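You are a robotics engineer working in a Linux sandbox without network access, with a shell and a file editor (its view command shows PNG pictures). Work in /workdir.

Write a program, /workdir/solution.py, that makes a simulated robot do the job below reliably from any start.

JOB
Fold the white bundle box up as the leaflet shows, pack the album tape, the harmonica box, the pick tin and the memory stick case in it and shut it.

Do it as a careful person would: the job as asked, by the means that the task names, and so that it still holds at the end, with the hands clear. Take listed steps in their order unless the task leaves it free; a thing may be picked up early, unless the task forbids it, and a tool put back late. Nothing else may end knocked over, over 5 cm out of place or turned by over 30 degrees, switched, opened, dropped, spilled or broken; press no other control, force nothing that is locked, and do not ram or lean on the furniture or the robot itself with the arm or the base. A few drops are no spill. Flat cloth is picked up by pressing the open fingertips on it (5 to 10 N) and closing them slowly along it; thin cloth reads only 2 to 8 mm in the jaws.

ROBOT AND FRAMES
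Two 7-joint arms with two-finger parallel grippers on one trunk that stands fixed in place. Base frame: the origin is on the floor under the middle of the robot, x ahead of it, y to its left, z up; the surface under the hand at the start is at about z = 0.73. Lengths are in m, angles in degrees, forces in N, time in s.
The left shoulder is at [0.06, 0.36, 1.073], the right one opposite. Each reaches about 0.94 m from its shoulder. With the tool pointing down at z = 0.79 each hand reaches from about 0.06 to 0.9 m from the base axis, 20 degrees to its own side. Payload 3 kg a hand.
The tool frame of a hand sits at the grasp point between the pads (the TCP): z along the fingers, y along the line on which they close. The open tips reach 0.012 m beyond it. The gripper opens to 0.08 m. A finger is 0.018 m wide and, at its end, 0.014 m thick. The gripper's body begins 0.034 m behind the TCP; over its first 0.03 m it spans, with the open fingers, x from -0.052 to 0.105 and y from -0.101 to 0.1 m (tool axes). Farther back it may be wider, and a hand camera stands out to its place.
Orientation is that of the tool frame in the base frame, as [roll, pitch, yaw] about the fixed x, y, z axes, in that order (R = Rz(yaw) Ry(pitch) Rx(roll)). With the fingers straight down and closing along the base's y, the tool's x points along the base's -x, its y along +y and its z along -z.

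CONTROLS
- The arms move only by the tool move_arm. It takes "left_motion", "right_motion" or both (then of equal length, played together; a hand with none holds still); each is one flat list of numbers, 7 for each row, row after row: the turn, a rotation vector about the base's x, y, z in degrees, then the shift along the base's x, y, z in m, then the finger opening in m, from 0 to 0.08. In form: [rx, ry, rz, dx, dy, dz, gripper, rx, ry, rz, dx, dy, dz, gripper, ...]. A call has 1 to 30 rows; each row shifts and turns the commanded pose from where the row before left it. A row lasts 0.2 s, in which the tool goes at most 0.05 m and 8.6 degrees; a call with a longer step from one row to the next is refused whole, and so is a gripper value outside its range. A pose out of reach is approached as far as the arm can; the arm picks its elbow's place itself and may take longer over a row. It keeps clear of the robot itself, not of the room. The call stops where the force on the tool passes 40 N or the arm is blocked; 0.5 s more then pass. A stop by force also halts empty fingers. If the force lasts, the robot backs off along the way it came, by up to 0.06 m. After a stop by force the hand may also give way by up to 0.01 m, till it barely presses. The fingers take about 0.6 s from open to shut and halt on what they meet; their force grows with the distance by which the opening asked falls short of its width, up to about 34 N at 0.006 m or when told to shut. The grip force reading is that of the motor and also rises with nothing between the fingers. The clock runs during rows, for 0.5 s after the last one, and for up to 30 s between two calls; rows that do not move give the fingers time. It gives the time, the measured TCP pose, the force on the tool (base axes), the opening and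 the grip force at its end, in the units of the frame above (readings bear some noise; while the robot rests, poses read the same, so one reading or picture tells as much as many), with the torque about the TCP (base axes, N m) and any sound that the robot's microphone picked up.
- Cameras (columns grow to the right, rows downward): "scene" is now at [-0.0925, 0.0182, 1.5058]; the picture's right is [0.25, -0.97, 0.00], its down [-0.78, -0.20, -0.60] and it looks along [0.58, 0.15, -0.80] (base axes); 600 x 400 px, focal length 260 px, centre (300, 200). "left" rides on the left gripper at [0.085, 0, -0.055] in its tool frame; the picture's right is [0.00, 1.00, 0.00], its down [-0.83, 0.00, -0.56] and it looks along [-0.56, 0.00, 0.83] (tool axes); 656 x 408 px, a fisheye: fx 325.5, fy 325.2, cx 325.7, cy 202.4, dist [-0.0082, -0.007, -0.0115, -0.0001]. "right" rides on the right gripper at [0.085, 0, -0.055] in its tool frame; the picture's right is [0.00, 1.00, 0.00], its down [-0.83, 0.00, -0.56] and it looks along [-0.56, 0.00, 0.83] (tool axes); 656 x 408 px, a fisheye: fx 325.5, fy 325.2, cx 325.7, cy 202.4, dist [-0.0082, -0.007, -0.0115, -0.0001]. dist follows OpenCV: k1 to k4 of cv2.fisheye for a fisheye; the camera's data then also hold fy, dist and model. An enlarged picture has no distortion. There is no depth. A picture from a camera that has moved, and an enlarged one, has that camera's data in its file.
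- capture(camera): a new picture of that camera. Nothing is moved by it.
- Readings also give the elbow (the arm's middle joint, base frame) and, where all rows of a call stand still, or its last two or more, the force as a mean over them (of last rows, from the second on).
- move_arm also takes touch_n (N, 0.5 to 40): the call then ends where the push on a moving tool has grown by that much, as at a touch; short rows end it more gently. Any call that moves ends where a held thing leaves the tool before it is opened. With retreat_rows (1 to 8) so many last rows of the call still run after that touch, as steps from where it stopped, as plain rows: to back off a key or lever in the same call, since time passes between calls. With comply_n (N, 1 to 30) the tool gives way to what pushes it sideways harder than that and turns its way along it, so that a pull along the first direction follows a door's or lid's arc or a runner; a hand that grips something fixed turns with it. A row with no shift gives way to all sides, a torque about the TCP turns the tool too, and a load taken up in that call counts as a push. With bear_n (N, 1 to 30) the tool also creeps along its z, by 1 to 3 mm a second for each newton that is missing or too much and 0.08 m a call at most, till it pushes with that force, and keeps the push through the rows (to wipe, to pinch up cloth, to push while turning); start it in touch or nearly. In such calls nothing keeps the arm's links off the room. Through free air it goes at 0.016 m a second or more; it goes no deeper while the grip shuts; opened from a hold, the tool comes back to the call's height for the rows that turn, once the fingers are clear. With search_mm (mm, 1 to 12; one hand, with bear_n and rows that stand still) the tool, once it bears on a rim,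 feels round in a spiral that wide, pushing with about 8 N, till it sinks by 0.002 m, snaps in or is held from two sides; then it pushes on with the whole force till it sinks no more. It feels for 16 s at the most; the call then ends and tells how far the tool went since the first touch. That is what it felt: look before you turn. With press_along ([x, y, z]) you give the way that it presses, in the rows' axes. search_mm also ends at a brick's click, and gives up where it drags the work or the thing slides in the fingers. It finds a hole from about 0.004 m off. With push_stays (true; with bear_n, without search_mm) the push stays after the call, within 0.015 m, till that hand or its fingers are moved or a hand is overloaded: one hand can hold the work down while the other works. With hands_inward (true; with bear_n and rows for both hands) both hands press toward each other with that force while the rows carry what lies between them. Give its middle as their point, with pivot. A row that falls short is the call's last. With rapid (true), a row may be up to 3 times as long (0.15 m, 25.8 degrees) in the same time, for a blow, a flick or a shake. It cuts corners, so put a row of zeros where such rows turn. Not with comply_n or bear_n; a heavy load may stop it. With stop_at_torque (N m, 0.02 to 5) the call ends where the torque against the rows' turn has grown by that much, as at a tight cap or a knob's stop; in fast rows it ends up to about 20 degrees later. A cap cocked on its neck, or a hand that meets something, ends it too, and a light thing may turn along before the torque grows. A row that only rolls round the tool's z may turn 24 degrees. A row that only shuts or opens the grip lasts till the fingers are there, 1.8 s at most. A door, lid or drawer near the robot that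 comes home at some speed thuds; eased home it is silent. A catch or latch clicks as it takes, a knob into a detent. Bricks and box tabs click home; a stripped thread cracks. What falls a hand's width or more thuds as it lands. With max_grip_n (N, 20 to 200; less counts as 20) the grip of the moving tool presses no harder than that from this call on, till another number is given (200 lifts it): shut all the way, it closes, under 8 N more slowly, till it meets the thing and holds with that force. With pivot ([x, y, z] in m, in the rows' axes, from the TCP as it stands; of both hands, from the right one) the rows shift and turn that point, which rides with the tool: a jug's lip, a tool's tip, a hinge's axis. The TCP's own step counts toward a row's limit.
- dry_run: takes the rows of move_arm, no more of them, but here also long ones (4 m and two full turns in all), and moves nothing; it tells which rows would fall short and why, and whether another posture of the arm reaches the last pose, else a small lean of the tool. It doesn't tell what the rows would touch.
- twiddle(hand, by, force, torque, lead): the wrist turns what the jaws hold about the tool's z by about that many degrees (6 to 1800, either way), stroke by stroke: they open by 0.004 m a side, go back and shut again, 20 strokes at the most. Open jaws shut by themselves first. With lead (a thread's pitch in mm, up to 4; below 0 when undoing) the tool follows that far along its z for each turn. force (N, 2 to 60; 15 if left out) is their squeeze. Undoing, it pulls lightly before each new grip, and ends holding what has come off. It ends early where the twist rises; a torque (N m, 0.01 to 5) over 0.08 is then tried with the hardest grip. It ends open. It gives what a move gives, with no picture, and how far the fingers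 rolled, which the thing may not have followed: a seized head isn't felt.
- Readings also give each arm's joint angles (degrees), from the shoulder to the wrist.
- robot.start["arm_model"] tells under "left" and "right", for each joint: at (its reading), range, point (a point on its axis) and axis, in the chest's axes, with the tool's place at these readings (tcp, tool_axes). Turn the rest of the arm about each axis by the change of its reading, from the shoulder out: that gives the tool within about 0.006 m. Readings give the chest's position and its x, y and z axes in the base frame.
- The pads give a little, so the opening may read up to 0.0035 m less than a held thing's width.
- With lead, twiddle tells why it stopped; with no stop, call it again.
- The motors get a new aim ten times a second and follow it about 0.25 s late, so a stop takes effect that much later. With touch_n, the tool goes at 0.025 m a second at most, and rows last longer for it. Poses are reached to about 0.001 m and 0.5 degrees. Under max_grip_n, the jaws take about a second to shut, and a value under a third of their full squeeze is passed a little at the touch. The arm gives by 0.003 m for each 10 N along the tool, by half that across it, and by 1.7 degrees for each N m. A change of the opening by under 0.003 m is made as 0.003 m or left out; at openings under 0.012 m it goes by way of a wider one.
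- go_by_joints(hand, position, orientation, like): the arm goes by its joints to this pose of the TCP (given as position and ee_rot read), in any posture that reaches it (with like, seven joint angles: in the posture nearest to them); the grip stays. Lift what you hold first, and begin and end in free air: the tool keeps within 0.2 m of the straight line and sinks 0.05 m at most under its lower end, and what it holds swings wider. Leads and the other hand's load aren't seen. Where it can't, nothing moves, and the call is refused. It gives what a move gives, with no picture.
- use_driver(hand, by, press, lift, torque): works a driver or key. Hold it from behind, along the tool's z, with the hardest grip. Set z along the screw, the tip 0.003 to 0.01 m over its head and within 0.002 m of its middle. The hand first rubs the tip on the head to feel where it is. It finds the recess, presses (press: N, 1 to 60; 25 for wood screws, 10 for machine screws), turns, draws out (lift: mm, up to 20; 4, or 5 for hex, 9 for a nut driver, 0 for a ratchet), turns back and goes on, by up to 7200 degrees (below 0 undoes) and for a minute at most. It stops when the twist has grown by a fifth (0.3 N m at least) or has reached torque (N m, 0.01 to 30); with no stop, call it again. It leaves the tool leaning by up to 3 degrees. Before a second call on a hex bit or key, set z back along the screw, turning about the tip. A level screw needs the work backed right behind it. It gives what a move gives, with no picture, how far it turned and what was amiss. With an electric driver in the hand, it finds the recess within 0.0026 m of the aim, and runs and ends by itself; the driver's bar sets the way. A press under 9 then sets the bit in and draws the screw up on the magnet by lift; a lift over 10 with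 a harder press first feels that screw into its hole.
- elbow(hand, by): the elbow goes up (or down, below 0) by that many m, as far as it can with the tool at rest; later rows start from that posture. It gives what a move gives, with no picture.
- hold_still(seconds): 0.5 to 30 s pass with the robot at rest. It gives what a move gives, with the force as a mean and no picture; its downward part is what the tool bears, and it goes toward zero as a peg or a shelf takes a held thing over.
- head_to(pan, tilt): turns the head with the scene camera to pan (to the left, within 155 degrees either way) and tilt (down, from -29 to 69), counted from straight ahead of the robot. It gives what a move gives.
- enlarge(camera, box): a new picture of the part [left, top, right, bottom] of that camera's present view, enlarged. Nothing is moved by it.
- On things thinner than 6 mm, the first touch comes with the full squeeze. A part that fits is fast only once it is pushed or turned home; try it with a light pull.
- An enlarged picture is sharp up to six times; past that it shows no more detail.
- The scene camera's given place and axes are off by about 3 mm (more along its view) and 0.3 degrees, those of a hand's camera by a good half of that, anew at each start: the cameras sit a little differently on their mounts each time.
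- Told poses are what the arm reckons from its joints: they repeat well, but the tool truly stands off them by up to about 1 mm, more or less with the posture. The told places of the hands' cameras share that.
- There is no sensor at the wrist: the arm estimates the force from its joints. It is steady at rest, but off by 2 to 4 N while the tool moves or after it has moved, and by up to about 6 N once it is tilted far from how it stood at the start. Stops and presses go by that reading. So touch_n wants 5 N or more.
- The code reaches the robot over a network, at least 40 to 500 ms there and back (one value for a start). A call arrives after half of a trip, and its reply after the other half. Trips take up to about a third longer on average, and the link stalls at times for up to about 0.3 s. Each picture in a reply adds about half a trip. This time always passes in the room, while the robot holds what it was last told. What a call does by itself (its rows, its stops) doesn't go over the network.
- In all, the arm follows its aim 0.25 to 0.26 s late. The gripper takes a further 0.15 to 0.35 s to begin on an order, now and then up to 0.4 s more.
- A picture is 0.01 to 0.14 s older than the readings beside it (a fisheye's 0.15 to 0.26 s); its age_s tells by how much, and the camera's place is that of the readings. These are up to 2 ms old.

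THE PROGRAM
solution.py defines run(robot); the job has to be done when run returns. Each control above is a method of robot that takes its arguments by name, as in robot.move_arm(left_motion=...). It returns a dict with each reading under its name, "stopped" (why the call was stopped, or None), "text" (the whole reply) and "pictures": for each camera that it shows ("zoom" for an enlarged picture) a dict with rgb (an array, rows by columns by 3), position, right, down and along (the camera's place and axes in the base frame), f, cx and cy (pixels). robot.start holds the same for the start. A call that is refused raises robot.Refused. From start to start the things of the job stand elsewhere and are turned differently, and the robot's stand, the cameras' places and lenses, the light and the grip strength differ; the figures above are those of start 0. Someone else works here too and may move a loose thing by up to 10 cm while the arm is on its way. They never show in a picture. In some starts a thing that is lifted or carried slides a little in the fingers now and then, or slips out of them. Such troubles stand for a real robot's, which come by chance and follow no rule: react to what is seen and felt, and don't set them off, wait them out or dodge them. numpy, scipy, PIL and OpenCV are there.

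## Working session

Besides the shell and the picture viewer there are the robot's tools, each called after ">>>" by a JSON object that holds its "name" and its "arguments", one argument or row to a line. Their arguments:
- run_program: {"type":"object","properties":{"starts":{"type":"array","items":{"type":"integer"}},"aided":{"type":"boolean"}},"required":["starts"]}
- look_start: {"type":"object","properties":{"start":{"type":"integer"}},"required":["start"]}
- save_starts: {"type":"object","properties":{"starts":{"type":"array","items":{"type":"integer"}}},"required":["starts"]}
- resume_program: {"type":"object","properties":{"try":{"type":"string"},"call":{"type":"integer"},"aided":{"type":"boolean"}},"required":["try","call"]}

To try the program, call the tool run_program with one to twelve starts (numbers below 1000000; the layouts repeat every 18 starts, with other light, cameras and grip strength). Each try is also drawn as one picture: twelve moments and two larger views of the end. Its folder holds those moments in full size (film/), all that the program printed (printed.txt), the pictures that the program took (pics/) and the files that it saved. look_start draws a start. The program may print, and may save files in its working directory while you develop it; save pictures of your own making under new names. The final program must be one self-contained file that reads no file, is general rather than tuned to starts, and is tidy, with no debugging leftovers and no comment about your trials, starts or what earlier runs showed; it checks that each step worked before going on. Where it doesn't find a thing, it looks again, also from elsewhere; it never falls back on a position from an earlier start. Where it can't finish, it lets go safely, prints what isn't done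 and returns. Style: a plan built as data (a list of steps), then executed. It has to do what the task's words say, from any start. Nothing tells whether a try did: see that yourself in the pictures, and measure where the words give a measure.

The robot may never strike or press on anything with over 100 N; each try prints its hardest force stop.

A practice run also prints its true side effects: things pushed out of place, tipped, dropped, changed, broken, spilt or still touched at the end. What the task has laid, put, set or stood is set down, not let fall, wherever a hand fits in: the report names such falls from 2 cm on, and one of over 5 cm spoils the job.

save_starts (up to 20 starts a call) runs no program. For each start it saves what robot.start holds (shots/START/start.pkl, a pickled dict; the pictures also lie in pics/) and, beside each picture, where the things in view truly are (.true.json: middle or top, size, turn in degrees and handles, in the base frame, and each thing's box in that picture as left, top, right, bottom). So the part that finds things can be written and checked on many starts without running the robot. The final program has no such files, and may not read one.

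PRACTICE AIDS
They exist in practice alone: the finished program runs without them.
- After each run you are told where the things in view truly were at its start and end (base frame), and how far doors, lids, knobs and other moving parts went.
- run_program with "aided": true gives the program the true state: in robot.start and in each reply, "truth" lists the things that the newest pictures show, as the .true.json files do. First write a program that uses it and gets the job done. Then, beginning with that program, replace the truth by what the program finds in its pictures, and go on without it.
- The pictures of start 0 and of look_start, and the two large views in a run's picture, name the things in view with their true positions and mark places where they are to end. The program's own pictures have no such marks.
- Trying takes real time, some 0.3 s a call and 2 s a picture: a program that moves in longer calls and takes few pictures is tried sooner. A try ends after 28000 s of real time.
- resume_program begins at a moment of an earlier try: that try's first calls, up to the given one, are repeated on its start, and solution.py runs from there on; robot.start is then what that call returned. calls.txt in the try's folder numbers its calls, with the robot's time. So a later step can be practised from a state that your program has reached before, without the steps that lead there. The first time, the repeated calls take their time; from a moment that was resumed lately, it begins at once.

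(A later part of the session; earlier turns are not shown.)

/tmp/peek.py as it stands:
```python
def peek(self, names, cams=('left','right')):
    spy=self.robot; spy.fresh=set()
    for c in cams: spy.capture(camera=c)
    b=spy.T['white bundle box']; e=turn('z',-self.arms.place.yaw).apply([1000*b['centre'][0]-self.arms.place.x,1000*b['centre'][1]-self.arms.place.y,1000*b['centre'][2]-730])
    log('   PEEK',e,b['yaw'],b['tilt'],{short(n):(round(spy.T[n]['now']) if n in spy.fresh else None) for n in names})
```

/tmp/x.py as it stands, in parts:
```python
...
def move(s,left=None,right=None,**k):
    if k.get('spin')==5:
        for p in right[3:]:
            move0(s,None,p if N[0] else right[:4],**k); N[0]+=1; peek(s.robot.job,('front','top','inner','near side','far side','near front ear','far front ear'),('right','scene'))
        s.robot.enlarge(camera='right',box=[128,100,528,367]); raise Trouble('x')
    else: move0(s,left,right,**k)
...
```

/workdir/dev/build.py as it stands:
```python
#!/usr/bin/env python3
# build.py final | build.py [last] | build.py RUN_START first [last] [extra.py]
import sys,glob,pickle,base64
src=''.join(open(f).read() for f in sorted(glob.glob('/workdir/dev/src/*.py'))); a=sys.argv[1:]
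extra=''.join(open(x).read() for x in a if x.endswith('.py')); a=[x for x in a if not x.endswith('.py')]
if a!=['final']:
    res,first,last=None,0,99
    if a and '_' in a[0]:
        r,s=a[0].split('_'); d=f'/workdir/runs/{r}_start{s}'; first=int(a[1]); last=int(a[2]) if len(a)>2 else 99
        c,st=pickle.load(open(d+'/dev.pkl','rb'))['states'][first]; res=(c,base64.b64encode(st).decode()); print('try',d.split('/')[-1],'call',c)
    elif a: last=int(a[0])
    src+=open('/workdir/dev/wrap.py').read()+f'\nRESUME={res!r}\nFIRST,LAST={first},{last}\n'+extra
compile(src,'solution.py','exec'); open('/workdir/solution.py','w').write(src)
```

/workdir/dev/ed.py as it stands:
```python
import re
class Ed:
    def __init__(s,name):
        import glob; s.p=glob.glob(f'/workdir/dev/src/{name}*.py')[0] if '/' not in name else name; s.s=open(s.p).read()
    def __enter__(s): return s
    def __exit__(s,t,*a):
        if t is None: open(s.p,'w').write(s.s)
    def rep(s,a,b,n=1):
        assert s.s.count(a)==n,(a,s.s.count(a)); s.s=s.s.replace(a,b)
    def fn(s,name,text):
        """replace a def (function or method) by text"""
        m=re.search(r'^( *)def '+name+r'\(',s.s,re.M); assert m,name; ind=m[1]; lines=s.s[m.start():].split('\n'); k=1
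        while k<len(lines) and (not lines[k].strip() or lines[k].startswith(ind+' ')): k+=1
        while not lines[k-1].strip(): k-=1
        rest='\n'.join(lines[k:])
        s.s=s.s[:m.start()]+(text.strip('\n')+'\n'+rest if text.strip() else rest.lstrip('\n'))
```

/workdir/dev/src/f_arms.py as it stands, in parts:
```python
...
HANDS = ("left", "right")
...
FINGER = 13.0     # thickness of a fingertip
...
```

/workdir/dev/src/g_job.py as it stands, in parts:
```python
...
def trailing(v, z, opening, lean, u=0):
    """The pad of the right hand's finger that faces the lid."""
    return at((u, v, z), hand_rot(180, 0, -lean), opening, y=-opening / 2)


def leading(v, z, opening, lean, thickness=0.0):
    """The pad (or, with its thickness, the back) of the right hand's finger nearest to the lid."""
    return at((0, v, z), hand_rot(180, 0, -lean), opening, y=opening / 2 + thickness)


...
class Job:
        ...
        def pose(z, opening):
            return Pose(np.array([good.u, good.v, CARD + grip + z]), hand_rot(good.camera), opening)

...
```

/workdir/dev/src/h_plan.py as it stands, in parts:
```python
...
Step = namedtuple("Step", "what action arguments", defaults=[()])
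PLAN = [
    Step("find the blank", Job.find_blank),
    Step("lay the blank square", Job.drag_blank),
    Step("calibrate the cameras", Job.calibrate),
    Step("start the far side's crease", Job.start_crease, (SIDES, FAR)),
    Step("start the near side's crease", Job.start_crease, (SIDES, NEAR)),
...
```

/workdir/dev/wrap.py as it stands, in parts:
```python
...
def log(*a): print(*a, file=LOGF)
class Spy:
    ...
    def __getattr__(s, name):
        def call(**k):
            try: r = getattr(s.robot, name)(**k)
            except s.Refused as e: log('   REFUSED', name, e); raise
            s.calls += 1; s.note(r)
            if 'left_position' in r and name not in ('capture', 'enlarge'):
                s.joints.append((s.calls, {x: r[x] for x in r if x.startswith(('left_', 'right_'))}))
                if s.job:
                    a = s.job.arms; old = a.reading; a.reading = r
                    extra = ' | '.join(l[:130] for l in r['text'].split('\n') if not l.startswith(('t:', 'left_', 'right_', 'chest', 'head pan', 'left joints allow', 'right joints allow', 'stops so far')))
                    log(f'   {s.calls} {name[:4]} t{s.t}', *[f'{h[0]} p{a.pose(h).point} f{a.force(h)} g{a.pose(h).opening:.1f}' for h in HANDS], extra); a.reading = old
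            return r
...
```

```bash
cd /workdir/dev; export OMP_NUM_THREADS=1; python3 - <<'E'
from ed import Ed
with Ed('/workdir/dev/wrap.py') as e:
    e.rep("g{a.pose(h).opening:.1f}' for h in HANDS]","g{a.pose(h).opening:.1f}/{r[h+\"_finger_force\"]:.0f}' for h in HANDS]")
E
cat /tmp/peek.py | head -20
cat > /tmp/lk.py <<'E'
def lock(self):
    arms = self.arms
    def pk(): peek(self,('front','top','inner'),('right',))
    arms.move(right=leading(-180, 55, 0, 15, FINGER))
    arms.move(right=[leading(*spot, FINGER) for spot in ((-150, 60, 0, 18), (-122, 68, 0, 20), (-95, 75, 20, 20))], step=8)
    arms.move(right=[leading(*spot, FINGER) for spot in ((-78, 76, 30, 20), (-66, 73, 30, 20), (-55.5, 66, 30, 20))]
              + [leading(*spot) for spot in ((-56, 55, 38, 15), (-46, 49, 46, 10), (-36, 42, 56, 5), (-39.7, 26.7, 52, 0), (-47.8, 17, 44, -2), (-56, 10.5, 36, -4))], step=4, spin=5, hold=2)
    pk()
    for spot in SPOTS:
        arms.move(right=leading(*spot), step=2, spin=2, hold=2); log('   spot',spot); pk()
    arms.move(right=[leading(-76, 12, 14, 0), leading(-68, 12, 30, 0), leading(-68, 90, 30, 0)], step=15); pk()
SPOTS=[(-63,10,29,-5),(-68,11,21,0),(-73,12,14,4),(-77,12,10,2),(-78,10,10,0),(-76,8,14,0),(-76,2,14,0)]
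PLAN[15]=Step('lock',lock)
E
python3 build.py 085_8 15 15 /tmp/peek.py /tmp/lk.py
```

```text
def peek(self, names, cams=('left','right')):
    spy=self.robot; spy.fresh=set()
    for c in cams: spy.capture(camera=c)
    b=spy.T['white bundle box']; e=turn('z',-self.arms.place.yaw).apply([1000*b['centre'][0]-self.arms.place.x,1000*b['centre'][1]-self.arms.place.y,1000*b['centre'][2]-730])
    log('   PEEK',e,b['yaw'],b['tilt'],{short(n):(round(spy.T[n]['now']) if n in spy.fresh else None) for n in names})
try 085_start8 call 115
```

>>> {"name": "resume_program", "arguments": {
  "try": "085_start8",
  "call": 115,
  "aided": true
}}

```text
start 8: the program ran to its end; ended at 223 s after 21 calls; force stops 0; side effects: bundle is still touched; bundle back is still touched; bundle right back ear is still touched; bundle left back ear is still touched; picture: runs/087_start8/film.png
truly, at the start (base frame, m): white bundle box middle [0.561, 0.267, 0.731], turned -2.0 degrees; album tape middle [0.572, -0.175, 0.773], turned -173.0 degrees; white bundle box inside top [0.562, 0.269, 0.733], turned -2.0 degrees; harmonica box middle [0.561, -0.085, 0.751], turned -173.0 degrees; pick tin middle [0.599, 0.005, 0.748], turned -173.0 degrees; memory stick case middle [0.505, -0.007, 0.747], turned -173.0 degrees; bundle goods board middle [0.56, -0.08, 0.742], turned -173.0 degrees; white bundle box front wall middle [0.558, 0.155, 0.731], turned to -0.0 degrees (shut 90.0, open 0.0); white bundle box wall top middle [0.557, 0.126, 0.731], turned to -0.0 degrees (shut 90.0, open 0.0); white bundle box left side middle [0.429, 0.271, 0.731], turned to 0.0 degrees (shut 90.0, open 0.0); white bundle box back wall middle [0.565, 0.379, 0.731], turned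 to -0.0 degrees (shut 90.0, open 0.0); white bundle box right side middle [0.694, 0.263, 0.731], turned to 0.0 degrees (shut 90.0, open 0.0); white bundle box inner wall middle [0.556, 0.097, 0.731], turned to -0.0 degrees (shut 90.0, open 0.0); white bundle box left front ear middle [0.426, 0.158, 0.731], turned to -0.0 degrees (shut 90.0, open 0.0); white bundle box right front ear middle [0.69, 0.15, 0.731], turned to -0.0 degrees (shut 90.0, open 0.0); white bundle box left back ear middle [0.433, 0.383, 0.731], turned to 0.0 degrees (shut 90.0, open 0.0)
truly, at the end (base frame, m): white bundle box middle [0.524, 0.305, 0.731], turned 0.0 degrees; album tape middle [0.572, -0.175, 0.773], turned -173.0 degrees; white bundle box inside top [0.524, 0.307, 0.733], turned 0.0 degrees; harmonica box middle [0.561, -0.085, 0.751], turned -173.0 degrees; pick tin middle [0.599, 0.005, 0.748], turned -173.0 degrees; memory stick case middle [0.505, -0.007, 0.747], turned -173.0 degrees; white bundle box back wall middle [0.525, 0.417, 0.731], turned to 0.1 degrees (shut 90.0, open 0.0); white bundle box inner wall middle [0.523, 0.212, 0.785], turned to 58.3 degrees (shut 90.0, open 0.0); white bundle box wall top middle [0.523, 0.187, 0.774], turned to 53.7 degrees (shut 90.0, open 0.0); white bundle box left back ear middle [0.447, 0.391, 0.757], turned to 85.9 degrees (shut 90.0, open 0.0); white bundle box front wall middle [0.523, 0.202, 0.751], turned to 50.6 degrees (shut 90.0, open 0.0); white bundle box right back ear middle [0.603, 0.389, 0.757], turned to 87.9 degrees (shut 90.0, open 0.0); white bundle box left front ear middle [0.446, 0.222, 0.757], turned to 89.5 degrees (shut 90.0, open 0.0); white bundle box right front ear middle [0.601, 0.221, 0.757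], turned to 89.0 degrees (shut 90.0, open 0.0); white bundle box left side middle [0.418, 0.306, 0.757], turned to 90.6 degrees (shut 90.0, open 0.0); white bundle box right side middle [0.631, 0.304, 0.757], turned to 89.6 degrees (shut 90.0, open 0.0)
truly, parts that move: white bundle box front wall turns from 90 (shut) to 0 (open) degrees: -0 at the start, -0 to 91.1 on the way, 50.6 at the end; white bundle box wall top turns from 90 (shut) to 0 (open) degrees: -0 at the start, -0 to 97.4 on the way, 53.7 at the end; white bundle box left side turns from 90 (shut) to 0 (open) degrees: 0 at the start, 0 to 90.6 on the way, 90.6 at the end; white bundle box back wall turns from 90 (shut) to 0 (open) degrees: -0 at the start, -0 to 0.2 on the way, 0.1 at the end; white bundle box right side turns from 90 (shut) to 0 (open) degrees: 0 at the start, 0 to 90.1 on the way, 89.6 at the end; white bundle box inner wall turns from 90 (shut) to 0 (open) degrees: -0 at the start, -0 to 100.7 on the way, 58.3 at the end; white bundle box left front ear turns from 90 (shut) to 0 (open) degrees: -0 at the start, -0 to 107.4 on the way, 89.5 at the end; white bundle box right front ear turns from 90 (shut) to 0 (open) degrees: -0 at the start, -0 to 107.6 on the way, 89 at the end
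15 223
```

```bash
cd /workdir; cat > dev/lg.sh <<'E'
#!/bin/bash
# last run's log, right hand only with -r
d=$(ls -d /workdir/runs/* | tail -${2:-1} | head -1); echo $d
if [ "$1" = r ]; then sed -E 's/ l p\[[^]]*\] f\[[^]]*\] g[0-9.\/-]+//' $d/log.txt | cut -c1-200; else cut -c1-230 $d/log.txt; fi
E
chmod +x dev/lg.sh; dev/lg.sh r
```

```text
/workdir/runs/087_start8
== 15 lock (call 115)
   116 move t197.7 r p[  -0.1 -195.8   63. ] f[-0.7 -0.9 -0.8] g0.0/16 
   117 move t201.0 r p[  -0.7 -120.9   78.7] f[ 2.  -2.2  1.5] g19.8/0 
   118 move t204.8 r p[ -0.1 -76.2  62. ] f[ 0.4 -4.1  3.4] g41.9/0 
   119 move t208.3 r p[ -1.  -70.9  25.3] f[0.6 0.1 2. ] g36.1/0 
   PEEK [-0.3  0.5  1. ] 0.0 0 {'front': 89, 'top': 97, 'inner': 52}
   121 move t209.8 r p[ -1.6 -74.9  22.5] f[0.2 1.  0.2] g27.8/2 
   spot (-63, 10, 29, -5)
   PEEK [-0.3  0.5  1. ] 0.0 0 {'front': 89, 'top': 97, 'inner': 62}
   123 move t212.0 r p[ -1.4 -77.2  22.8] f[-2.3 -0.3  0.4] g22.5/6 
   spot (-68, 11, 21, 0)
   PEEK [-0.3  0.5  1. ] 0.0 0 {'front': 89, 'top': 89, 'inner': 74}
   125 move t214.1 r p[ -1.3 -80.2  23. ] f[-0.9 -0.2  1.3] g17.7/13 
   spot (-73, 12, 14, 4)
   PEEK [-0.3 -0.5  1. ] 0.0 0 {'front': 89, 'top': 79, 'inner': 90}
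   127 move t215.3 r p[ -1.3 -80.7  23.5] f[-0.7  1.2  0.5] g16.1/23 
   spot (-77, 12, 10, 2)
   PEEK [-0.3 -0.5  2. ] 0.0 0 {'front': 89, 'top': 76, 'inner': 94}
   129 move t216.6 r p[ -1.1 -81.7  23.6] f[-1.2  0.5  4.2] g14.3/22 
   spot (-78, 10, 10, 0)
   PEEK [-0.3 -0.5  1. ] 0.0 0 {'front': 89, 'top': 72, 'inner': 100}
   131 move t218.3 r p[ -0.8 -81.6  21.5] f[0.3 0.7 2.1] g15.0/2 
   spot (-76, 8, 14, 0)
   PEEK [-0.3 -0.5  1. ] 0.0 0 {'front': 89, 'top': 72, 'inner': 101}
   133 move t220.0 r p[ -0.7 -81.4  21.3] f[-3.7 -2.7 13. ] g15.0/5 
   spot (-76, 2, 14, 0)
   PEEK [-0.3 -0.5  1. ] 0.0 0 {'front': 89, 'top': 72, 'inner': 101}
   135 move t222.6 r p[ -1.  -83.5 100.3] f[ 0.3 -1.1 -0.6] g29.9/0 
   PEEK [-0.3 -0.5  1. ] 0.0 0 {'front': 51, 'top': 54, 'inner': 58}
```

```bash
cd /workdir/dev; sed -i 's/^SPOTS=.*/SPOTS=[(-63,10,29,-5),(-68,11,21,0),(-73,12,14,4),(-80,13,4,4),(-82,13,0,2),(-82,12,0,0),(-76,10,14,0),(-76,2,14,0)]/' /tmp/lk.py; python3 build.py 085_8 15 15 /tmp/peek.py /tmp/lk.py
```

```text
try 085_start8 call 115
```

>>> {"name": "resume_program", "arguments": {
  "try": "085_start8",
  "call": 115,
  "aided": true
}}

```text
start 8: the program ran to its end; ended at 224 s after 23 calls; force stops 0; side effects: bundle is still touched; bundle back is still touched; bundle right back ear is still touched; bundle left back ear is still touched; picture: runs/088_start8/film.png
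truly, at the start (base frame, m): white bundle box middle [0.561, 0.267, 0.731], turned -2.0 degrees; album tape middle [0.572, -0.175, 0.773], turned -173.0 degrees; white bundle box inside top [0.562, 0.269, 0.733], turned -2.0 degrees; harmonica box middle [0.561, -0.085, 0.751], turned -173.0 degrees; pick tin middle [0.599, 0.005, 0.748], turned -173.0 degrees; memory stick case middle [0.505, -0.007, 0.747], turned -173.0 degrees; bundle goods board middle [0.56, -0.08, 0.742], turned -173.0 degrees; white bundle box front wall middle [0.558, 0.155, 0.731], turned to -0.0 degrees (shut 90.0, open 0.0); white bundle box wall top middle [0.557, 0.126, 0.731], turned to -0.0 degrees (shut 90.0, open 0.0); white bundle box left side middle [0.429, 0.271, 0.731], turned to 0.0 degrees (shut 90.0, open 0.0); white bundle box back wall middle [0.565, 0.379, 0.731], turned to -0.0 degrees (shut 90.0, open 0.0); white bundle box right side middle [0.694, 0.263, 0.731], turned to 0.0 degrees (shut 90.0, open 0.0); white bundle box inner wall middle [0.556, 0.097, 0.731], turned to -0.0 degrees (shut 90.0, open 0.0); white bundle box left front ear middle [0.426, 0.158, 0.731], turned to -0.0 degrees (shut 90.0, open 0.0); white bundle box right front ear middle [0.69, 0.15, 0.731], turned to -0.0 degrees (shut 90.0, open 0.0); white bundle box left back ear middle [0.433, 0.383, 0.731], turned to 0.0 degrees (shut 90.0, open 0.0)
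truly, at the end (base frame, m): white bundle box middle [0.524, 0.304, 0.731], turned 0.0 degrees; album tape middle [0.572, -0.175, 0.773], turned -173.0 degrees; white bundle box inside top [0.524, 0.306, 0.733], turned 0.0 degrees; harmonica box middle [0.561, -0.085, 0.751], turned -173.0 degrees; pick tin middle [0.599, 0.005, 0.748], turned -173.0 degrees; memory stick case middle [0.505, -0.007, 0.747], turned -173.0 degrees; white bundle box back wall middle [0.525, 0.417, 0.731], turned to 0.1 degrees (shut 90.0, open 0.0); white bundle box inner wall middle [0.523, 0.21, 0.787], turned to 51.9 degrees (shut 90.0, open 0.0); white bundle box wall top middle [0.523, 0.186, 0.774], turned to 54.3 degrees (shut 90.0, open 0.0); white bundle box left back ear middle [0.447, 0.389, 0.757], turned to 88.8 degrees (shut 90.0, open 0.0); white bundle box right back ear middle [0.603, 0.388, 0.757], turned to 89.1 degrees (shut 90.0, open 0.0); white bundle box front wall middle [0.523, 0.201, 0.751], turned to 50.2 degrees (shut 90.0, open 0.0); white bundle box left front ear middle [0.446, 0.221, 0.757], turned to 89.2 degrees (shut 90.0, open 0.0); white bundle box right front ear middle [0.601, 0.22, 0.757], turned to 88.8 degrees (shut 90.0, open 0.0); white bundle box left side middle [0.417, 0.305, 0.757], turned to 89.9 degrees (shut 90.0, open 0.0); white bundle box right side middle [0.631, 0.304, 0.757], turned to 89.5 degrees (shut 90.0, open 0.0)
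truly, parts that move: white bundle box front wall turns from 90 (shut) to 0 (open) degrees: -0 at the start, -0 to 91.1 on the way, 50.2 at the end; white bundle box wall top turns from 90 (shut) to 0 (open) degrees: -0 at the start, -0 to 97.3 on the way, 54.3 at the end; white bundle box left side turns from 90 (shut) to 0 (open) degrees: 0 at the start, 0 to 90.6 on the way, 89.9 at the end; white bundle box back wall turns from 90 (shut) to 0 (open) degrees: -0 at the start, -0 to 0.5 on the way, 0.1 at the end; white bundle box right side turns from 90 (shut) to 0 (open) degrees: 0 at the start, 0 to 90.1 on the way, 89.5 at the end; white bundle box inner wall turns from 90 (shut) to 0 (open) degrees: -0 at the start, -0 to 90 on the way, 51.9 at the end; white bundle box left front ear turns from 90 (shut) to 0 (open) degrees: -0 at the start, -0 to 107.2 on the way, 89.2 at the end; white bundle box right front ear turns from 90 (shut) to 0 (open) degrees: -0 at the start, -0 to 107.3 on the way, 88.8 at the end
15 223
```

```bash
cd /workdir; dev/lg.sh r | tail -28
```

```text
   119 move t208.3 r p[ -1.6 -71.3  25.1] f[-0.5 -0.1  3.1] g36.3/0 
   PEEK [-0.3  0.5  1. ] 0.0 0 {'front': 89, 'top': 97, 'inner': 52}
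   121 move t209.8 r p[ -1.8 -74.7  22.1] f[-1.3  1.7  0.3] g28.3/2 
   spot (-63, 10, 29, -5)
   PEEK [-0.3  0.5  1. ] 0.0 0 {'front': 89, 'top': 97, 'inner': 61}
   123 move t212.1 r p[ -1.6 -76.5  22.4] f[-0.5  1.7  0. ] g23.7/11 
   spot (-68, 11, 21, 0)
   PEEK [-0.3  0.5  1. ] 0.0 0 {'front': 89, 'top': 93, 'inner': 68}
   125 move t213.5 r p[ -1.7 -79.4  22.9] f[-0.5  0.9  1.8] g19.6/21 
   spot (-73, 12, 14, 4)
   PEEK [-0.3 -0.5  1. ] 0.0 0 {'front': 89, 'top': 84, 'inner': 82}
   127 move t215.0 r p[ -1.9 -80.   23.4] f[ 0.3  2.7 -0.4] g18.4/19 
   spot (-80, 13, 4, 4)
   PEEK [-0.3 -0.5  2. ] 0.0 0 {'front': 89, 'top': 81, 'inner': 86}
   129 move t216.2 r p[ -1.6 -80.3  24.2] f[-0.1  3.   0.1] g17.9/18 
   spot (-82, 13, 0, 2)
   PEEK [-0.3 -0.5  2. ] 0.0 0 {'front': 89, 'top': 80, 'inner': 88}
   131 move t217.5 r p[ -1.6 -80.4  23.3] f[-0.9  1.1  1.3] g18.2/18 
   spot (-82, 12, 0, 0)
   PEEK [-0.3 -0.5  1. ] 0.0 0 {'front': 89, 'top': 79, 'inner': 89}
   133 move t218.9 r p[ -1.6 -80.5  23.3] f[-1.3  2.5  4.1] g17.9/14 
   spot (-76, 10, 14, 0)
   PEEK [-0.3 -0.5  1. ] 0.0 0 {'front': 89, 'top': 79, 'inner': 89}
   135 move t220.8 r p[ -1.5 -80.5  23.3] f[-4.3 -3.2 18.4] g17.9/14 
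   spot (-76, 2, 14, 0)
   PEEK [-0.3 -0.5  1. ] 0.0 0 {'front': 89, 'top': 78, 'inner': 90}
   137 move t223.4 r p[ -0.8 -83.1 100.9] f[ 0.1 -1.2 -0.6] g29.9/0 
   PEEK [-0.3 -1.5  1. ] 0.0 0 {'front': 50, 'top': 54, 'inner': 52}
```

```bash
cd /workdir/dev; cat > /tmp/lk.py <<'E'
def lock(self):
    arms = self.arms
    def pk(): peek(self,('front','top','inner'),('right',))
    arms.move(right=leading(-180, 55, 0, 15, FINGER))
    arms.move(right=[leading(*spot, FINGER) for spot in ((-150, 60, 0, 18), (-122, 68, 0, 20), (-95, 75, 20, 20))], step=8)
    arms.move(right=[leading(*spot, FINGER) for spot in ((-78, 78, 30, 20), (-64, 78, 30, 20), (-50, 74, 34, 20))], step=4, spin=5, hold=2)
    pk()
    for spot in SPOTS:
        arms.move(right=leading(*spot), step=3, spin=3, hold=2); log('   spot',spot); pk()
    arms.move(right=[leading(-76, 12, 14, 0), leading(-68, 12, 30, 0), leading(-68, 90, 30, 0)], step=15); pk()
SPOTS=[(-37,68,56,20),(-36,56,55,16),(-38.5,44,51,12),(-46.4,31.5,42,6),(-57.6,23,31,2),(-68.6,20,20,0),(-76,19,12,0),(-80,19,6,0),(-77,12,12,0),(-77,2,12,0)]
PLAN[15]=Step('lock',lock)
E
python3 build.py 085_8 15 15 /tmp/peek.py /tmp/lk.py
```

```text
try 085_start8 call 115
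```

>>> {"name": "resume_program", "arguments": {
  "try": "085_start8",
  "call": 115,
  "aided": true
}}

```text
start 8: the program ran to its end; ended at 223 s after 27 calls; force stops 0; side effects: bundle is still touched; bundle front is still touched; bundle inner is still touched; bundle right back ear is still touched; bundle left back ear is still touched; picture: runs/089_start8/film.png
truly, at the start (base frame, m): white bundle box middle [0.561, 0.267, 0.731], turned -2.0 degrees; album tape middle [0.572, -0.175, 0.773], turned -173.0 degrees; white bundle box inside top [0.562, 0.269, 0.733], turned -2.0 degrees; harmonica box middle [0.561, -0.085, 0.751], turned -173.0 degrees; pick tin middle [0.599, 0.005, 0.748], turned -173.0 degrees; memory stick case middle [0.505, -0.007, 0.747], turned -173.0 degrees; bundle goods board middle [0.56, -0.08, 0.742], turned -173.0 degrees; white bundle box front wall middle [0.558, 0.155, 0.731], turned to -0.0 degrees (shut 90.0, open 0.0); white bundle box wall top middle [0.557, 0.126, 0.731], turned to -0.0 degrees (shut 90.0, open 0.0); white bundle box left side middle [0.429, 0.271, 0.731], turned to 0.0 degrees (shut 90.0, open 0.0); white bundle box back wall middle [0.565, 0.379, 0.731], turned to -0.0 degrees (shut 90.0, open 0.0); white bundle box right side middle [0.694, 0.263, 0.731], turned to 0.0 degrees (shut 90.0, open 0.0); white bundle box inner wall middle [0.556, 0.097, 0.731], turned to -0.0 degrees (shut 90.0, open 0.0); white bundle box left front ear middle [0.426, 0.158, 0.731], turned to -0.0 degrees (shut 90.0, open 0.0); white bundle box right front ear middle [0.69, 0.15, 0.731], turned to -0.0 degrees (shut 90.0, open 0.0); white bundle box left back ear middle [0.433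, 0.383, 0.731], turned to 0.0 degrees (shut 90.0, open 0.0)
truly, at the end (base frame, m): white bundle box middle [0.524, 0.306, 0.731], turned 0.0 degrees; white bundle box inside top [0.524, 0.308, 0.733], turned 0.0 degrees; harmonica box middle [0.561, -0.085, 0.751], turned -173.0 degrees; pick tin middle [0.599, 0.005, 0.748], turned -173.0 degrees; memory stick case middle [0.505, -0.007, 0.747], turned -173.0 degrees; white bundle box inner wall middle [0.523, 0.235, 0.758], turned to 63.9 degrees (shut 90.0, open 0.0); white bundle box front wall middle [0.523, 0.219, 0.757], turned to 88.8 degrees (shut 90.0, open 0.0); white bundle box wall top middle [0.523, 0.222, 0.782], turned to 96.0 degrees (shut 90.0, open 0.0); white bundle box back wall middle [0.524, 0.419, 0.731], turned to 0.2 degrees (shut 90.0, open 0.0); white bundle box left back ear middle [0.446, 0.393, 0.756], turned to 84.4 degrees (shut 90.0, open 0.0); white bundle box left front ear middle [0.446, 0.223, 0.756], turned to 89.6 degrees (shut 90.0, open 0.0); white bundle box right back ear middle [0.602, 0.39, 0.757], turned to 87.9 degrees (shut 90.0, open 0.0); white bundle box left side middle [0.418, 0.307, 0.757], turned to 91.0 degrees (shut 90.0, open 0.0); white bundle box right side middle [0.63, 0.306, 0.757], turned to 90.5 degrees (shut 90.0, open 0.0); white bundle box lid middle [0.525, 0.526, 0.732], turned to -0.2 degrees (shut 90.0, open 0.0); white bundle box left lid wing middle [0.403, 0.53, 0.732], turned to 0.9 degrees (shut 90.0, open 0.0)
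truly, parts that move: white bundle box front wall turns from 90 (shut) to 0 (open) degrees: -0 at the start, -0 to 91.2 on the way, 88.8 at the end; white bundle box wall top turns from 90 (shut) to 0 (open) degrees: -0 at the start, -0 to 98.3 on the way, 96 at the end; white bundle box left side turns from 90 (shut) to 0 (open) degrees: 0 at the start, 0 to 91 on the way, 91 at the end; white bundle box back wall turns from 90 (shut) to 0 (open) degrees: -0 at the start, -0 to 1.8 on the way, 0.2 at the end; white bundle box right side turns from 90 (shut) to 0 (open) degrees: 0 at the start, 0 to 90.5 on the way, 90.5 at the end; white bundle box inner wall turns from 90 (shut) to 0 (open) degrees: -0 at the start, -0 to 63.9 on the way, 63.9 at the end; white bundle box left front ear turns from 90 (shut) to 0 (open) degrees: -0 at the start, -0 to 108.9 on the way, 89.6 at the end; white bundle box right front ear turns from 90 (shut) to 0 (open) degrees: -0 at the start, -0 to 109 on the way, 89.6 at the end
FAILED in 15 lock Trouble('the right hand fell short of its pose')
err 0.3 -0.5 yaw -0.4/0 (ffe 95/90) (nbe 89/84) (front 29/89) (top 3/96) (inner 14/64)
```

```bash
cd /workdir; dev/lg.sh r | tail -38
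```

```text
   128 move t214.0 r p[ -1.5 -71.3  40.4] f[ 1.  -1.   0.2] g30.6/4 stopped in row 5 (right hand): the held thing left the tool; the commanded pose is now the measured one
   129 move t214.9 r p[  0.1 -72.1  38.7] f[-3.2 -1.2  6. ] g29.7/2 
   spot (-57.6, 23, 31, 2)
   PEEK [-0.3  1.5  1. ] 0.0 0 {'front': 90, 'top': 98, 'inner': 43}
   131 move t216.4 r p[  0.5 -76.2  36.5] f[-1.   4.9  5.6] g20.9/2 
   spot (-68.6, 20, 20, 0)
   PEEK [-0.3  1.5  1. ] 0.0 0 {'front': 90, 'top': 98, 'inner': 59}
   133 move t217.8 r p[  0.7 -77.8  36.6] f[-0.8  4.9  6.7] g19.1/20 
   spot (-76, 19, 12, 0)
   PEEK [-0.3  1.5  1. ] 0.0 0 {'front': 89, 'top': 97, 'inner': 63}
   135 move t219.1 r p[  0.7 -78.1  36.6] f[-0.2  7.6  5.9] g19.1/21 
   spot (-80, 19, 6, 0)
   PEEK [-0.3  1.5  1. ] 0.0 0 {'front': 89, 'top': 96, 'inner': 63}
   137 move t220.7 r p[  0.7 -78.2  36.6] f[-4.8 -0.4 17.7] g19.1/20 
   spot (-77, 12, 12, 0)
   PEEK [-0.3  0.5  1. ] 0.0 0 {'front': 89, 'top': 96, 'inner': 64}
   139 move t222.6 r p[  0.8 -78.2  36.5] f[-11.6  -7.2  35.5] g19.1/20 
Traceback (most recent call last):
  File "solution.py", line 1158, in run
    ok = perform(job, step) if 'perform' in globals() else step.action(job, *step.arguments)
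                                                           ~~~~~~~~~~~^^^^^^^^^^^^^^^^^^^^^^
  File "solution.py", line 1184, in lock
    arms.move(right=leading(*spot), step=3, spin=3, hold=2); log('   spot',spot); pk()
    ~~~~~~~~~^^^^^^^^^^^^^^^^^^^^^^^^^^^^^^^^^^^^^^^^^^^^^^
  File "solution.py", line 487, in move
    self.follow({hand: [to_table(pose, self.place) for pose in path] for hand, path in paths.items()}, **manner)
    ~~~~~~~~~~~^^^^^^^^^^^^^^^^^^^^^^^^^^^^^^^^^^^^^^^^^^^^^^^^^^^^^^^^^^^^^^^^^^^^^^^^^^^^^^^^^^^^^^^^^^^^^^^^^
  File "solution.py", line 511, in follow
    self.play(rows + [last] * hold, carrying)
    ~~~~~~~~~^^^^^^^^^^^^^^^^^^^^^^^^^^^^^^^^
  File "solution.py", line 531, in play
    self.check_reach()
    ~~~~~~~~~~~~~~~~^^
  File "solution.py", line 546, in check_reach
    raise Trouble(f"the {hand} hand fell short of its pose")
<run_path>.Trouble: the right hand fell short of its pose

   END 142 err 0.3 -0.5 yaw -0.4/0 (ffe 95/90) (nbe 89/84) (front 29/89) (top 3/96) (inner 14/64)
```

```bash
cd /workdir; dev/lg.sh r | head -22; ls runs/089_start8/pics | head -30; cat dev/sheet.py; python3 dev/sheet.py 089_start8 3 '*right.png' 0.8
```

```text
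/workdir/runs/089_start8
== 15 lock (call 115)
   116 move t197.7 r p[  -0.4 -195.6   62.6] f[-0.5 -1.  -1. ] g0.0/16 
   117 move t201.0 r p[  -0.4 -120.8   78.6] f[ 1.1 -2.3  1.5] g19.8/0 
   118 move t204.3 r p[  0.1 -83.8  75.4] f[ 0.2 -4.6  2.3] g33.1/0 
   PEEK [-0.3  1.5  4. ] 0.0 2 {'front': 91, 'top': 40, 'inner': 25}
   120 move t206.6 r p[ -0.7 -67.5  70.3] f[-0.4 -3.3  1.5] g55.2/0 
   spot (-37, 68, 56, 20)
   PEEK [-0.3  0.5  1. ] 0.0 0 {'front': 91, 'top': 49, 'inner': 26}
   122 move t208.4 r p[ -0.8 -65.3  60.9] f[-0.3 -2.5  3. ] g55.7/0 
   spot (-36, 56, 55, 16)
   PEEK [-0.3  0.5  1. ] 0.0 0 {'front': 91, 'top': 62, 'inner': 26}
   124 move t210.3 r p[ -1.  -64.5  52. ] f[ 2.  -1.9  2.4] g51.1/1 
   spot (-38.5, 44, 51, 12)
   PEEK [-0.3  0.5  1. ] 0.0 0 {'front': 91, 'top': 76, 'inner': 26}
   126 move t212.1 r p[ -0.7 -67.4  44.6] f[-0.7 -3.8  5.8] g42.1/1 
   spot (-46.4, 31.5, 42, 6)
   PEEK [-0.3  0.5  1. ] 0.0 0 {'front': 91, 'top': 93, 'inner': 26}
   128 move t214.0 r p[ -1.5 -71.3  40.4] f[ 1.  -1.   0.2] g30.6/4 stopped in row 5 (right hand): the held thing left the tool; the commanded pose is now the measured one
   129 move t214.9 r p[  0.1 -72.1  38.7] f[-3.2 -1.2  6. ] g29.7/2 
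   spot (-57.6, 23, 31, 2)
   PEEK [-0.3  1.5  1. ] 0.0 0 {'front': 90, 'top': 98, 'inner': 43}
143_scene.json
143_scene.png
147_right.json
147_right.png
149_right.json
149_right.png
152_right.json
152_right.png
154_right.json
154_right.png
156_right.json
156_right.png
159_right.json
159_right.png
161_right.json
161_right.png
163_right.json
163_right.png
165_right.json
165_right.png
168_right.json
168_right.png
170_scene.json
170_scene.png
171_left.json
171_left.png
172_right.json
172_right.png
import sys,glob
from PIL import Image,ImageDraw
# usage: sheet.py run cols [pattern] [scale] [first] [last]
run=sorted(glob.glob(f'/workdir/runs/*{sys.argv[1]}_*'))[-1] if sys.argv[1]!='last' else sorted(glob.glob('/workdir/runs/*'))[-1]
cols=int(sys.argv[2]); pat=sys.argv[3] if len(sys.argv)>3 else 'zoom'; sc=float(sys.argv[4]) if len(sys.argv)>4 else 1
fs=[f for f in sorted(glob.glob(run+'/pics/*.png')) if any(p in f.split('/')[-1] for p in pat.split(',')) and '/000_' not in f]
if len(sys.argv)>5: fs=fs[int(sys.argv[5]):int(sys.argv[6]) if len(sys.argv)>6 else None]
if not fs: Image.new("RGB",(20,20)).save("/tmp/a.png"); sys.exit("no pictures")
w,h=int(600*sc),int(400*sc)
W=Image.new('RGB',(w*cols,h*(-(-len(fs)//cols))))
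for i,f in enumerate(fs):
    im=Image.open(f).convert('RGB').resize((w,h),Image.LANCZOS); ImageDraw.Draw(im).text((3,3),f.split('/')[-1][:-4],fill=(255,255,0)); W.paste(im,((i%cols)*w,(i//cols)*h))
W.save('/tmp/a.png'); print(run,len(fs))Traceback (most recent call last):
  File "/workdir/dev/sheet.py", line 4, in <module>
    run=sorted(glob.glob(f'/workdir/runs/*{sys.argv[1]}_*'))[-1] if sys.argv[1]!='last' else sorted(glob.glob('/workdir/runs/*'))[-1]
        ~~~~~~~~~~~~~~~~~~~~~~~~~~~~~~~~~~~~~~~~~~~~~~~~~~~~^^^^
IndexError: list index out of range
```

View /tmp/a.png

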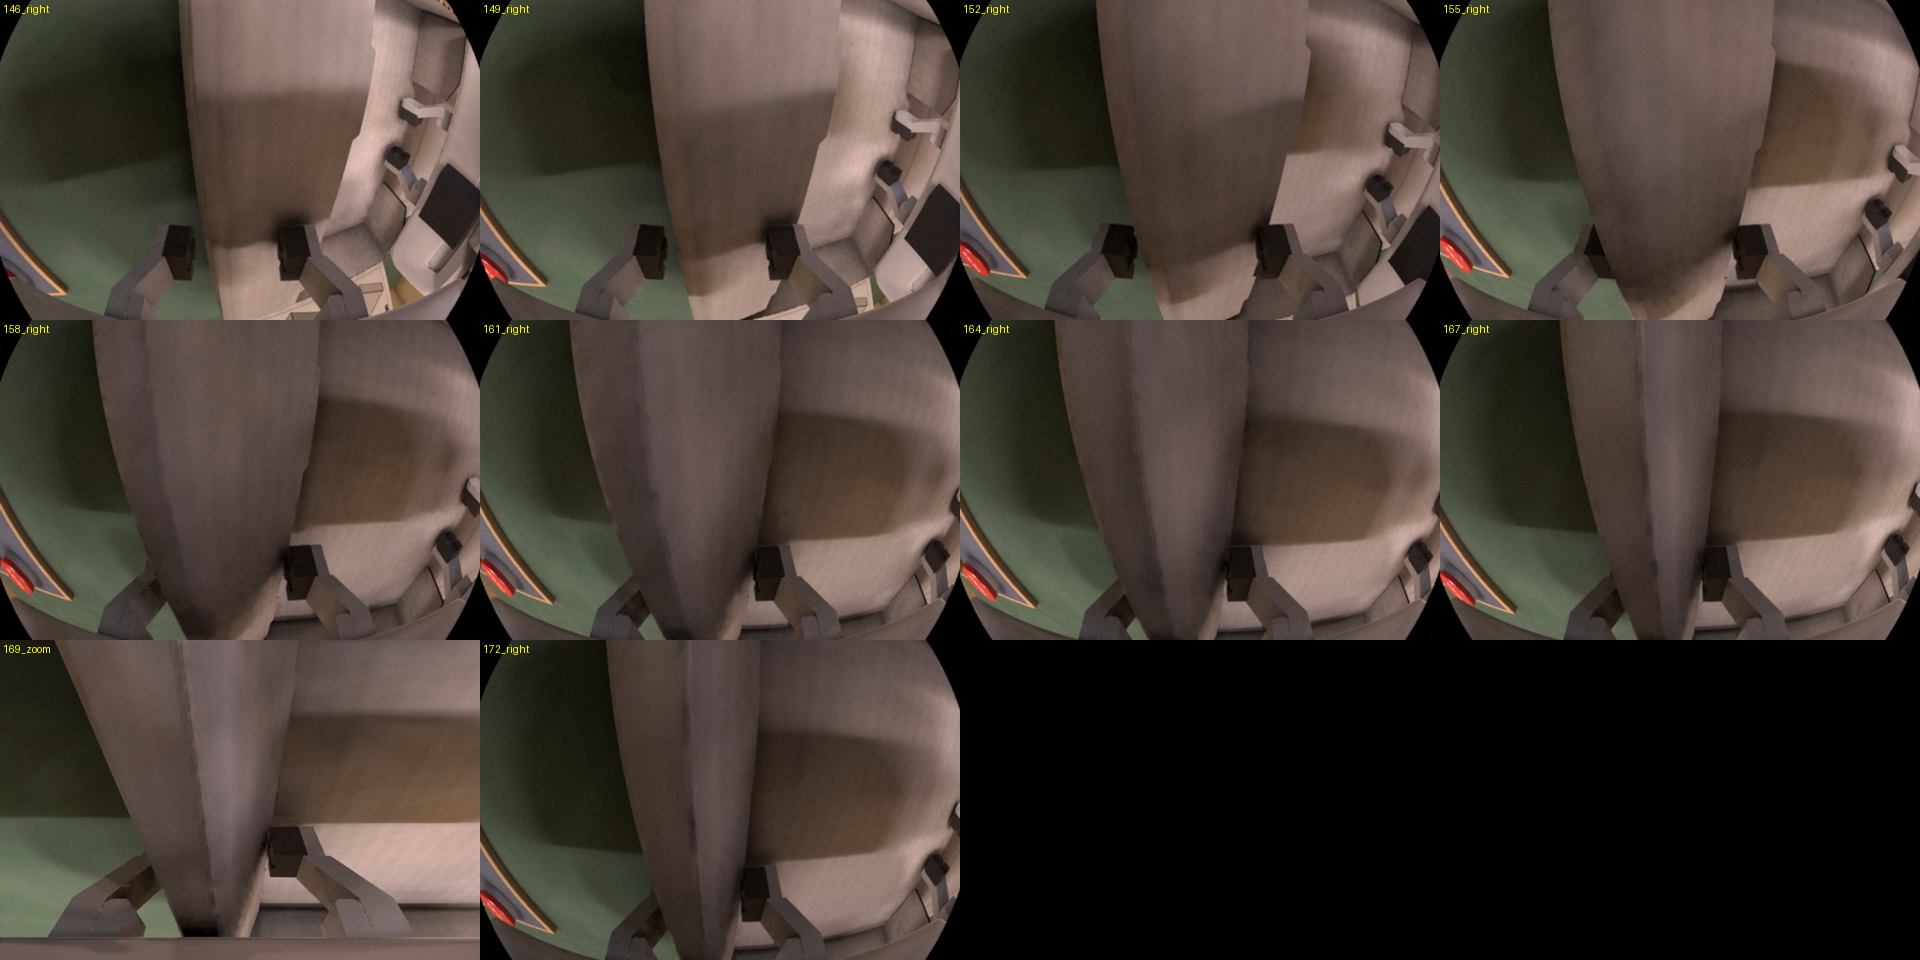

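```bash
cd /workdir/dev; cat > /tmp/lk.py <<'E'
def lock(self):
    arms = self.arms
    def pk(): peek(self,('front','top','inner'),('right',))
    def go(spots,**k):
        arms.move(right=[trailing(*s) for s in spots],**k); log('   spot',spots[-1]); pk()
    arms.move(right=[trailing(-205, 90, 80, 3), trailing(-203, 8, 80, 3)])
    go([(v,z,80,3) for v,z in ((-200, -0.5), (-188, -0.5), (-186, 12), (-179.5, 24), (-170, 31))],step=3,hold=1)
    go([(-158,36,80,3),(-144,37,80,3)],step=4,hold=1)
    go([(-132,34,80,3),(-122,29,80,3)],step=4,hold=3)
    go([(-145,36,80,10),(-168,30,80,25),(-162,8,80,30)],step=10,hold=1)
    go([(-150,7.5,80,30),(-145,10,80,30),(-139,20,80,30)],step=3,hold=1)
    go([(-129,31,80,28),(-117,39,80,26),(-102,44,80,25),(-87,46,80,25)],step=4,hold=1)
    go([(-87,49,80,38),(-87,49,52,38)],step=4,spin=4,hold=3)
    for s in [(-87,44,50,22),(-87,34,48,10),(-88,24,42,3),(-88,16,32,0),(-88,13,20,0),(-88,13,12,0),(-86,13,6,0),(-89,11,12,0),(-89,3,12,0)]:
        go([s],step=3,spin=3,hold=2)
    arms.move(right=[leading(-76, 12, 14, 0), leading(-68, 12, 30, 0), leading(-68, 90, 30, 0)], step=15); pk()
PLAN[14]=Step('lock',lock)
E
python3 build.py 085_8 14 14 /tmp/peek.py /tmp/lk.py
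```

```text
try 085_start8 call 107
```

>>> {"name": "resume_program", "arguments": {
  "try": "085_start8",
  "call": 107,
  "aided": true
}}

```text
start 8: the program ran to its end; ended at 220 s after 35 calls; force stops 0; side effects: bundle is still touched; bundle right back ear is still touched; bundle left back ear is still touched; picture: runs/090_start8/film.png
truly, at the start (base frame, m): white bundle box middle [0.561, 0.267, 0.731], turned -2.0 degrees; album tape middle [0.572, -0.175, 0.773], turned -173.0 degrees; white bundle box inside top [0.562, 0.269, 0.733], turned -2.0 degrees; harmonica box middle [0.561, -0.085, 0.751], turned -173.0 degrees; pick tin middle [0.599, 0.005, 0.748], turned -173.0 degrees; memory stick case middle [0.505, -0.007, 0.747], turned -173.0 degrees; bundle goods board middle [0.56, -0.08, 0.742], turned -173.0 degrees; white bundle box front wall middle [0.558, 0.155, 0.731], turned to -0.0 degrees (shut 90.0, open 0.0); white bundle box wall top middle [0.557, 0.126, 0.731], turned to -0.0 degrees (shut 90.0, open 0.0); white bundle box left side middle [0.429, 0.271, 0.731], turned to 0.0 degrees (shut 90.0, open 0.0); white bundle box back wall middle [0.565, 0.379, 0.731], turned to -0.0 degrees (shut 90.0, open 0.0); white bundle box right side middle [0.694, 0.263, 0.731], turned to 0.0 degrees (shut 90.0, open 0.0); white bundle box inner wall middle [0.556, 0.097, 0.731], turned to -0.0 degrees (shut 90.0, open 0.0); white bundle box left front ear middle [0.426, 0.158, 0.731], turned to -0.0 degrees (shut 90.0, open 0.0); white bundle box right front ear middle [0.69, 0.15, 0.731], turned to -0.0 degrees (shut 90.0, open 0.0); white bundle box left back ear middle [0.433, 0.383, 0.731], turned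 to 0.0 degrees (shut 90.0, open 0.0)
truly, at the end (base frame, m): white bundle box middle [0.525, 0.307, 0.731], turned 0.0 degrees; album tape middle [0.572, -0.175, 0.773], turned -173.0 degrees; white bundle box inside top [0.525, 0.309, 0.733], turned 0.0 degrees; harmonica box middle [0.561, -0.085, 0.751], turned -173.0 degrees; pick tin middle [0.599, 0.005, 0.748], turned -173.0 degrees; memory stick case middle [0.505, -0.007, 0.747], turned -173.0 degrees; white bundle box back wall middle [0.524, 0.419, 0.731], turned to 0.2 degrees (shut 90.0, open 0.0); white bundle box left back ear middle [0.447, 0.392, 0.757], turned to 87.4 degrees (shut 90.0, open 0.0); white bundle box right back ear middle [0.602, 0.39, 0.757], turned to 90.3 degrees (shut 90.0, open 0.0); white bundle box inner wall middle [0.525, 0.157, 0.762], turned to 70.1 degrees (shut 90.0, open 0.0); white bundle box front wall middle [0.525, 0.195, 0.734], turned to 5.6 degrees (shut 90.0, open 0.0); white bundle box left front ear middle [0.448, 0.225, 0.757], turned to 92.1 degrees (shut 90.0, open 0.0); white bundle box right front ear middle [0.602, 0.226, 0.757], turned to 94.5 degrees (shut 90.0, open 0.0); white bundle box wall top middle [0.525, 0.166, 0.737], turned to 0.8 degrees (shut 90.0, open 0.0); white bundle box left side middle [0.418, 0.307, 0.757], turned to 90.6 degrees (shut 90.0, open 0.0); white bundle box right side middle [0.631, 0.307, 0.757], turned to 90.0 degrees (shut 90.0, open 0.0)
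truly, parts that move: white bundle box front wall turns from 90 (shut) to 0 (open) degrees: -0 at the start, -0.2 to 19.5 on the way, 5.6 at the end; white bundle box wall top turns from 90 (shut) to 0 (open) degrees: -0 at the start, -0 to 15.2 on the way, 0.8 at the end; white bundle box left side turns from 90 (shut) to 0 (open) degrees: 0 at the start, 0 to 143.8 on the way, 90.6 at the end; white bundle box back wall turns from 90 (shut) to 0 (open) degrees: -0 at the start, -0 to 0.9 on the way, 0.2 at the end; white bundle box right side turns from 90 (shut) to 0 (open) degrees: 0 at the start, 0 to 138.9 on the way, 90 at the end; white bundle box inner wall turns from 90 (shut) to 0 (open) degrees: -0 at the start, -0 to 126.4 on the way, 70.1 at the end; white bundle box left front ear turns from 90 (shut) to 0 (open) degrees: -0 at the start, -16.9 to 172 on the way, 92.1 at the end; white bundle box right front ear turns from 90 (shut) to 0 (open) degrees: -0 at the start, -6.5 to 172 on the way, 94.5 at the end
14 219
```

```bash
cd /workdir; dev/lg.sh r | grep -v spot | head -48; python3 dev/sheet.py last 4 right 0.7 1
```

```text
/workdir/runs/090_start8
== 14 lock (call 107)
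   108 move t178.2 r p[   0.2 -163.7   21.6] f[-0.5 -2.1 -0.4] g80.0/0 
   109 move t183.4 r p[   2.5 -137.8   47.4] f[  1.3 -19.9   9.4] g80.0/0 
   PEEK [0.4 4.  1. ] 0.0 0 {'front': 0, 'top': 15, 'inner': 25}
   111 move t185.8 r p[   2.5 -103.7   63.6] f[ 0.9 -7.3 22.9] g80.0/0 
   PEEK [0.4 4.  1. ] 0.0 0 {'front': 0, 'top': 3, 'inner': 84}
   113 move t188.5 r p[  1.9 -76.1  56.7] f[ 6.   7.4 17.9] g77.7/0 
   PEEK [0.4 4.  1. ] 0.0 0 {'front': 0, 'top': 2, 'inner': 121}
   115 move t190.9 r p[   0.2 -133.4   37.6] f[-0.4 -2.   1. ] g79.8/0 
   PEEK [0.4 4.  1. ] 0.0 0 {'front': 0, 'top': 3, 'inner': 62}
   117 move t194.0 r p[   0.2 -112.8   49. ] f[-2.  -8.1 -2.3] g80.0/0 
   PEEK [0.4 3.  2. ] 0.0 0 {'front': 7, 'top': 5, 'inner': 77}
   119 move t198.2 r p[ -0.3 -57.   73.1] f[ 0.7 -3.3  0.1] g80.0/0 
   PEEK [1.4 4.  1. ] 0.0 0 {'front': 20, 'top': 10, 'inner': 126}
   121 move t201.1 r p[ -0.6 -74.1  73.6] f[-0.4  1.3 -1.2] g52.2/0 
   PEEK [1.4 4.  1. ] 0.0 0 {'front': 9, 'top': 2, 'inner': 72}
   123 move t203.3 r p[ -0.1 -68.2  62.8] f[ 0.  -0.1 -1.4] g49.2/0 
   PEEK [1.4 4.  1. ] 0.0 0 {'front': 9, 'top': 2, 'inner': 71}
   125 move t205.4 r p[ -0.4 -66.1  48.6] f[ 0.6 -1.  -1.5] g49.2/0 
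   PEEK [1.4 3.  1. ] 0.0 0 {'front': 9, 'top': 2, 'inner': 71}
   127 move t207.5 r p[ -0.1 -67.8  35.6] f[-1.1 -0.8 -0.6] g42.1/0 
   PEEK [1.4 3.  1. ] 0.0 0 {'front': 9, 'top': 2, 'inner': 71}
   129 move t209.3 r p[ -0.5 -71.2  26.1] f[-0.4 -0.8 -0.4] g32.2/0 
   PEEK [1.4 3.  1. ] 0.0 0 {'front': 9, 'top': 2, 'inner': 71}
   131 move t211.0 r p[ -0.2 -77.3  23.4] f[ 1.  -0.9  0.2] g20.2/0 
   PEEK [1.4 3.  1. ] 0.0 0 {'front': 7, 'top': 2, 'inner': 70}
   133 move t212.4 r p[ -0.3 -82.   23.5] f[-1.2 -1.7 -1.3] g12.2/0 
   PEEK [1.4 3.  1. ] 0.0 0 {'front': 7, 'top': 2, 'inner': 69}
   135 move t213.9 r p[ -0.5 -83.1  22.6] f[ 0.6 -0.3 -0.2] g6.4/0 
   PEEK [1.4 3.  1. ] 0.0 0 {'front': 7, 'top': 2, 'inner': 68}
   137 move t215.1 r p[ -0.3 -83.1  21.5] f[ 0.3 -1.9  0.3] g12.4/0 
   PEEK [1.4 3.  1. ] 0.0 0 {'front': 6, 'top': 2, 'inner': 68}
   139 move t216.8 r p[ -0.1 -82.9  15.2] f[-0.1 -1.8  3.9] g12.2/0 
   PEEK [1.4 3.  1. ] 0.0 0 {'front': 0, 'top': 1, 'inner': 75}
   141 move t219.4 r p[ -0.7 -83.2 100.1] f[-0.4 -1.5 -1.1] g30.4/0 
   PEEK [1.4 3.  1. ] 0.0 0 {'front': 6, 'top': 1, 'inner': 70}
/workdir/runs/090_start8 16
```

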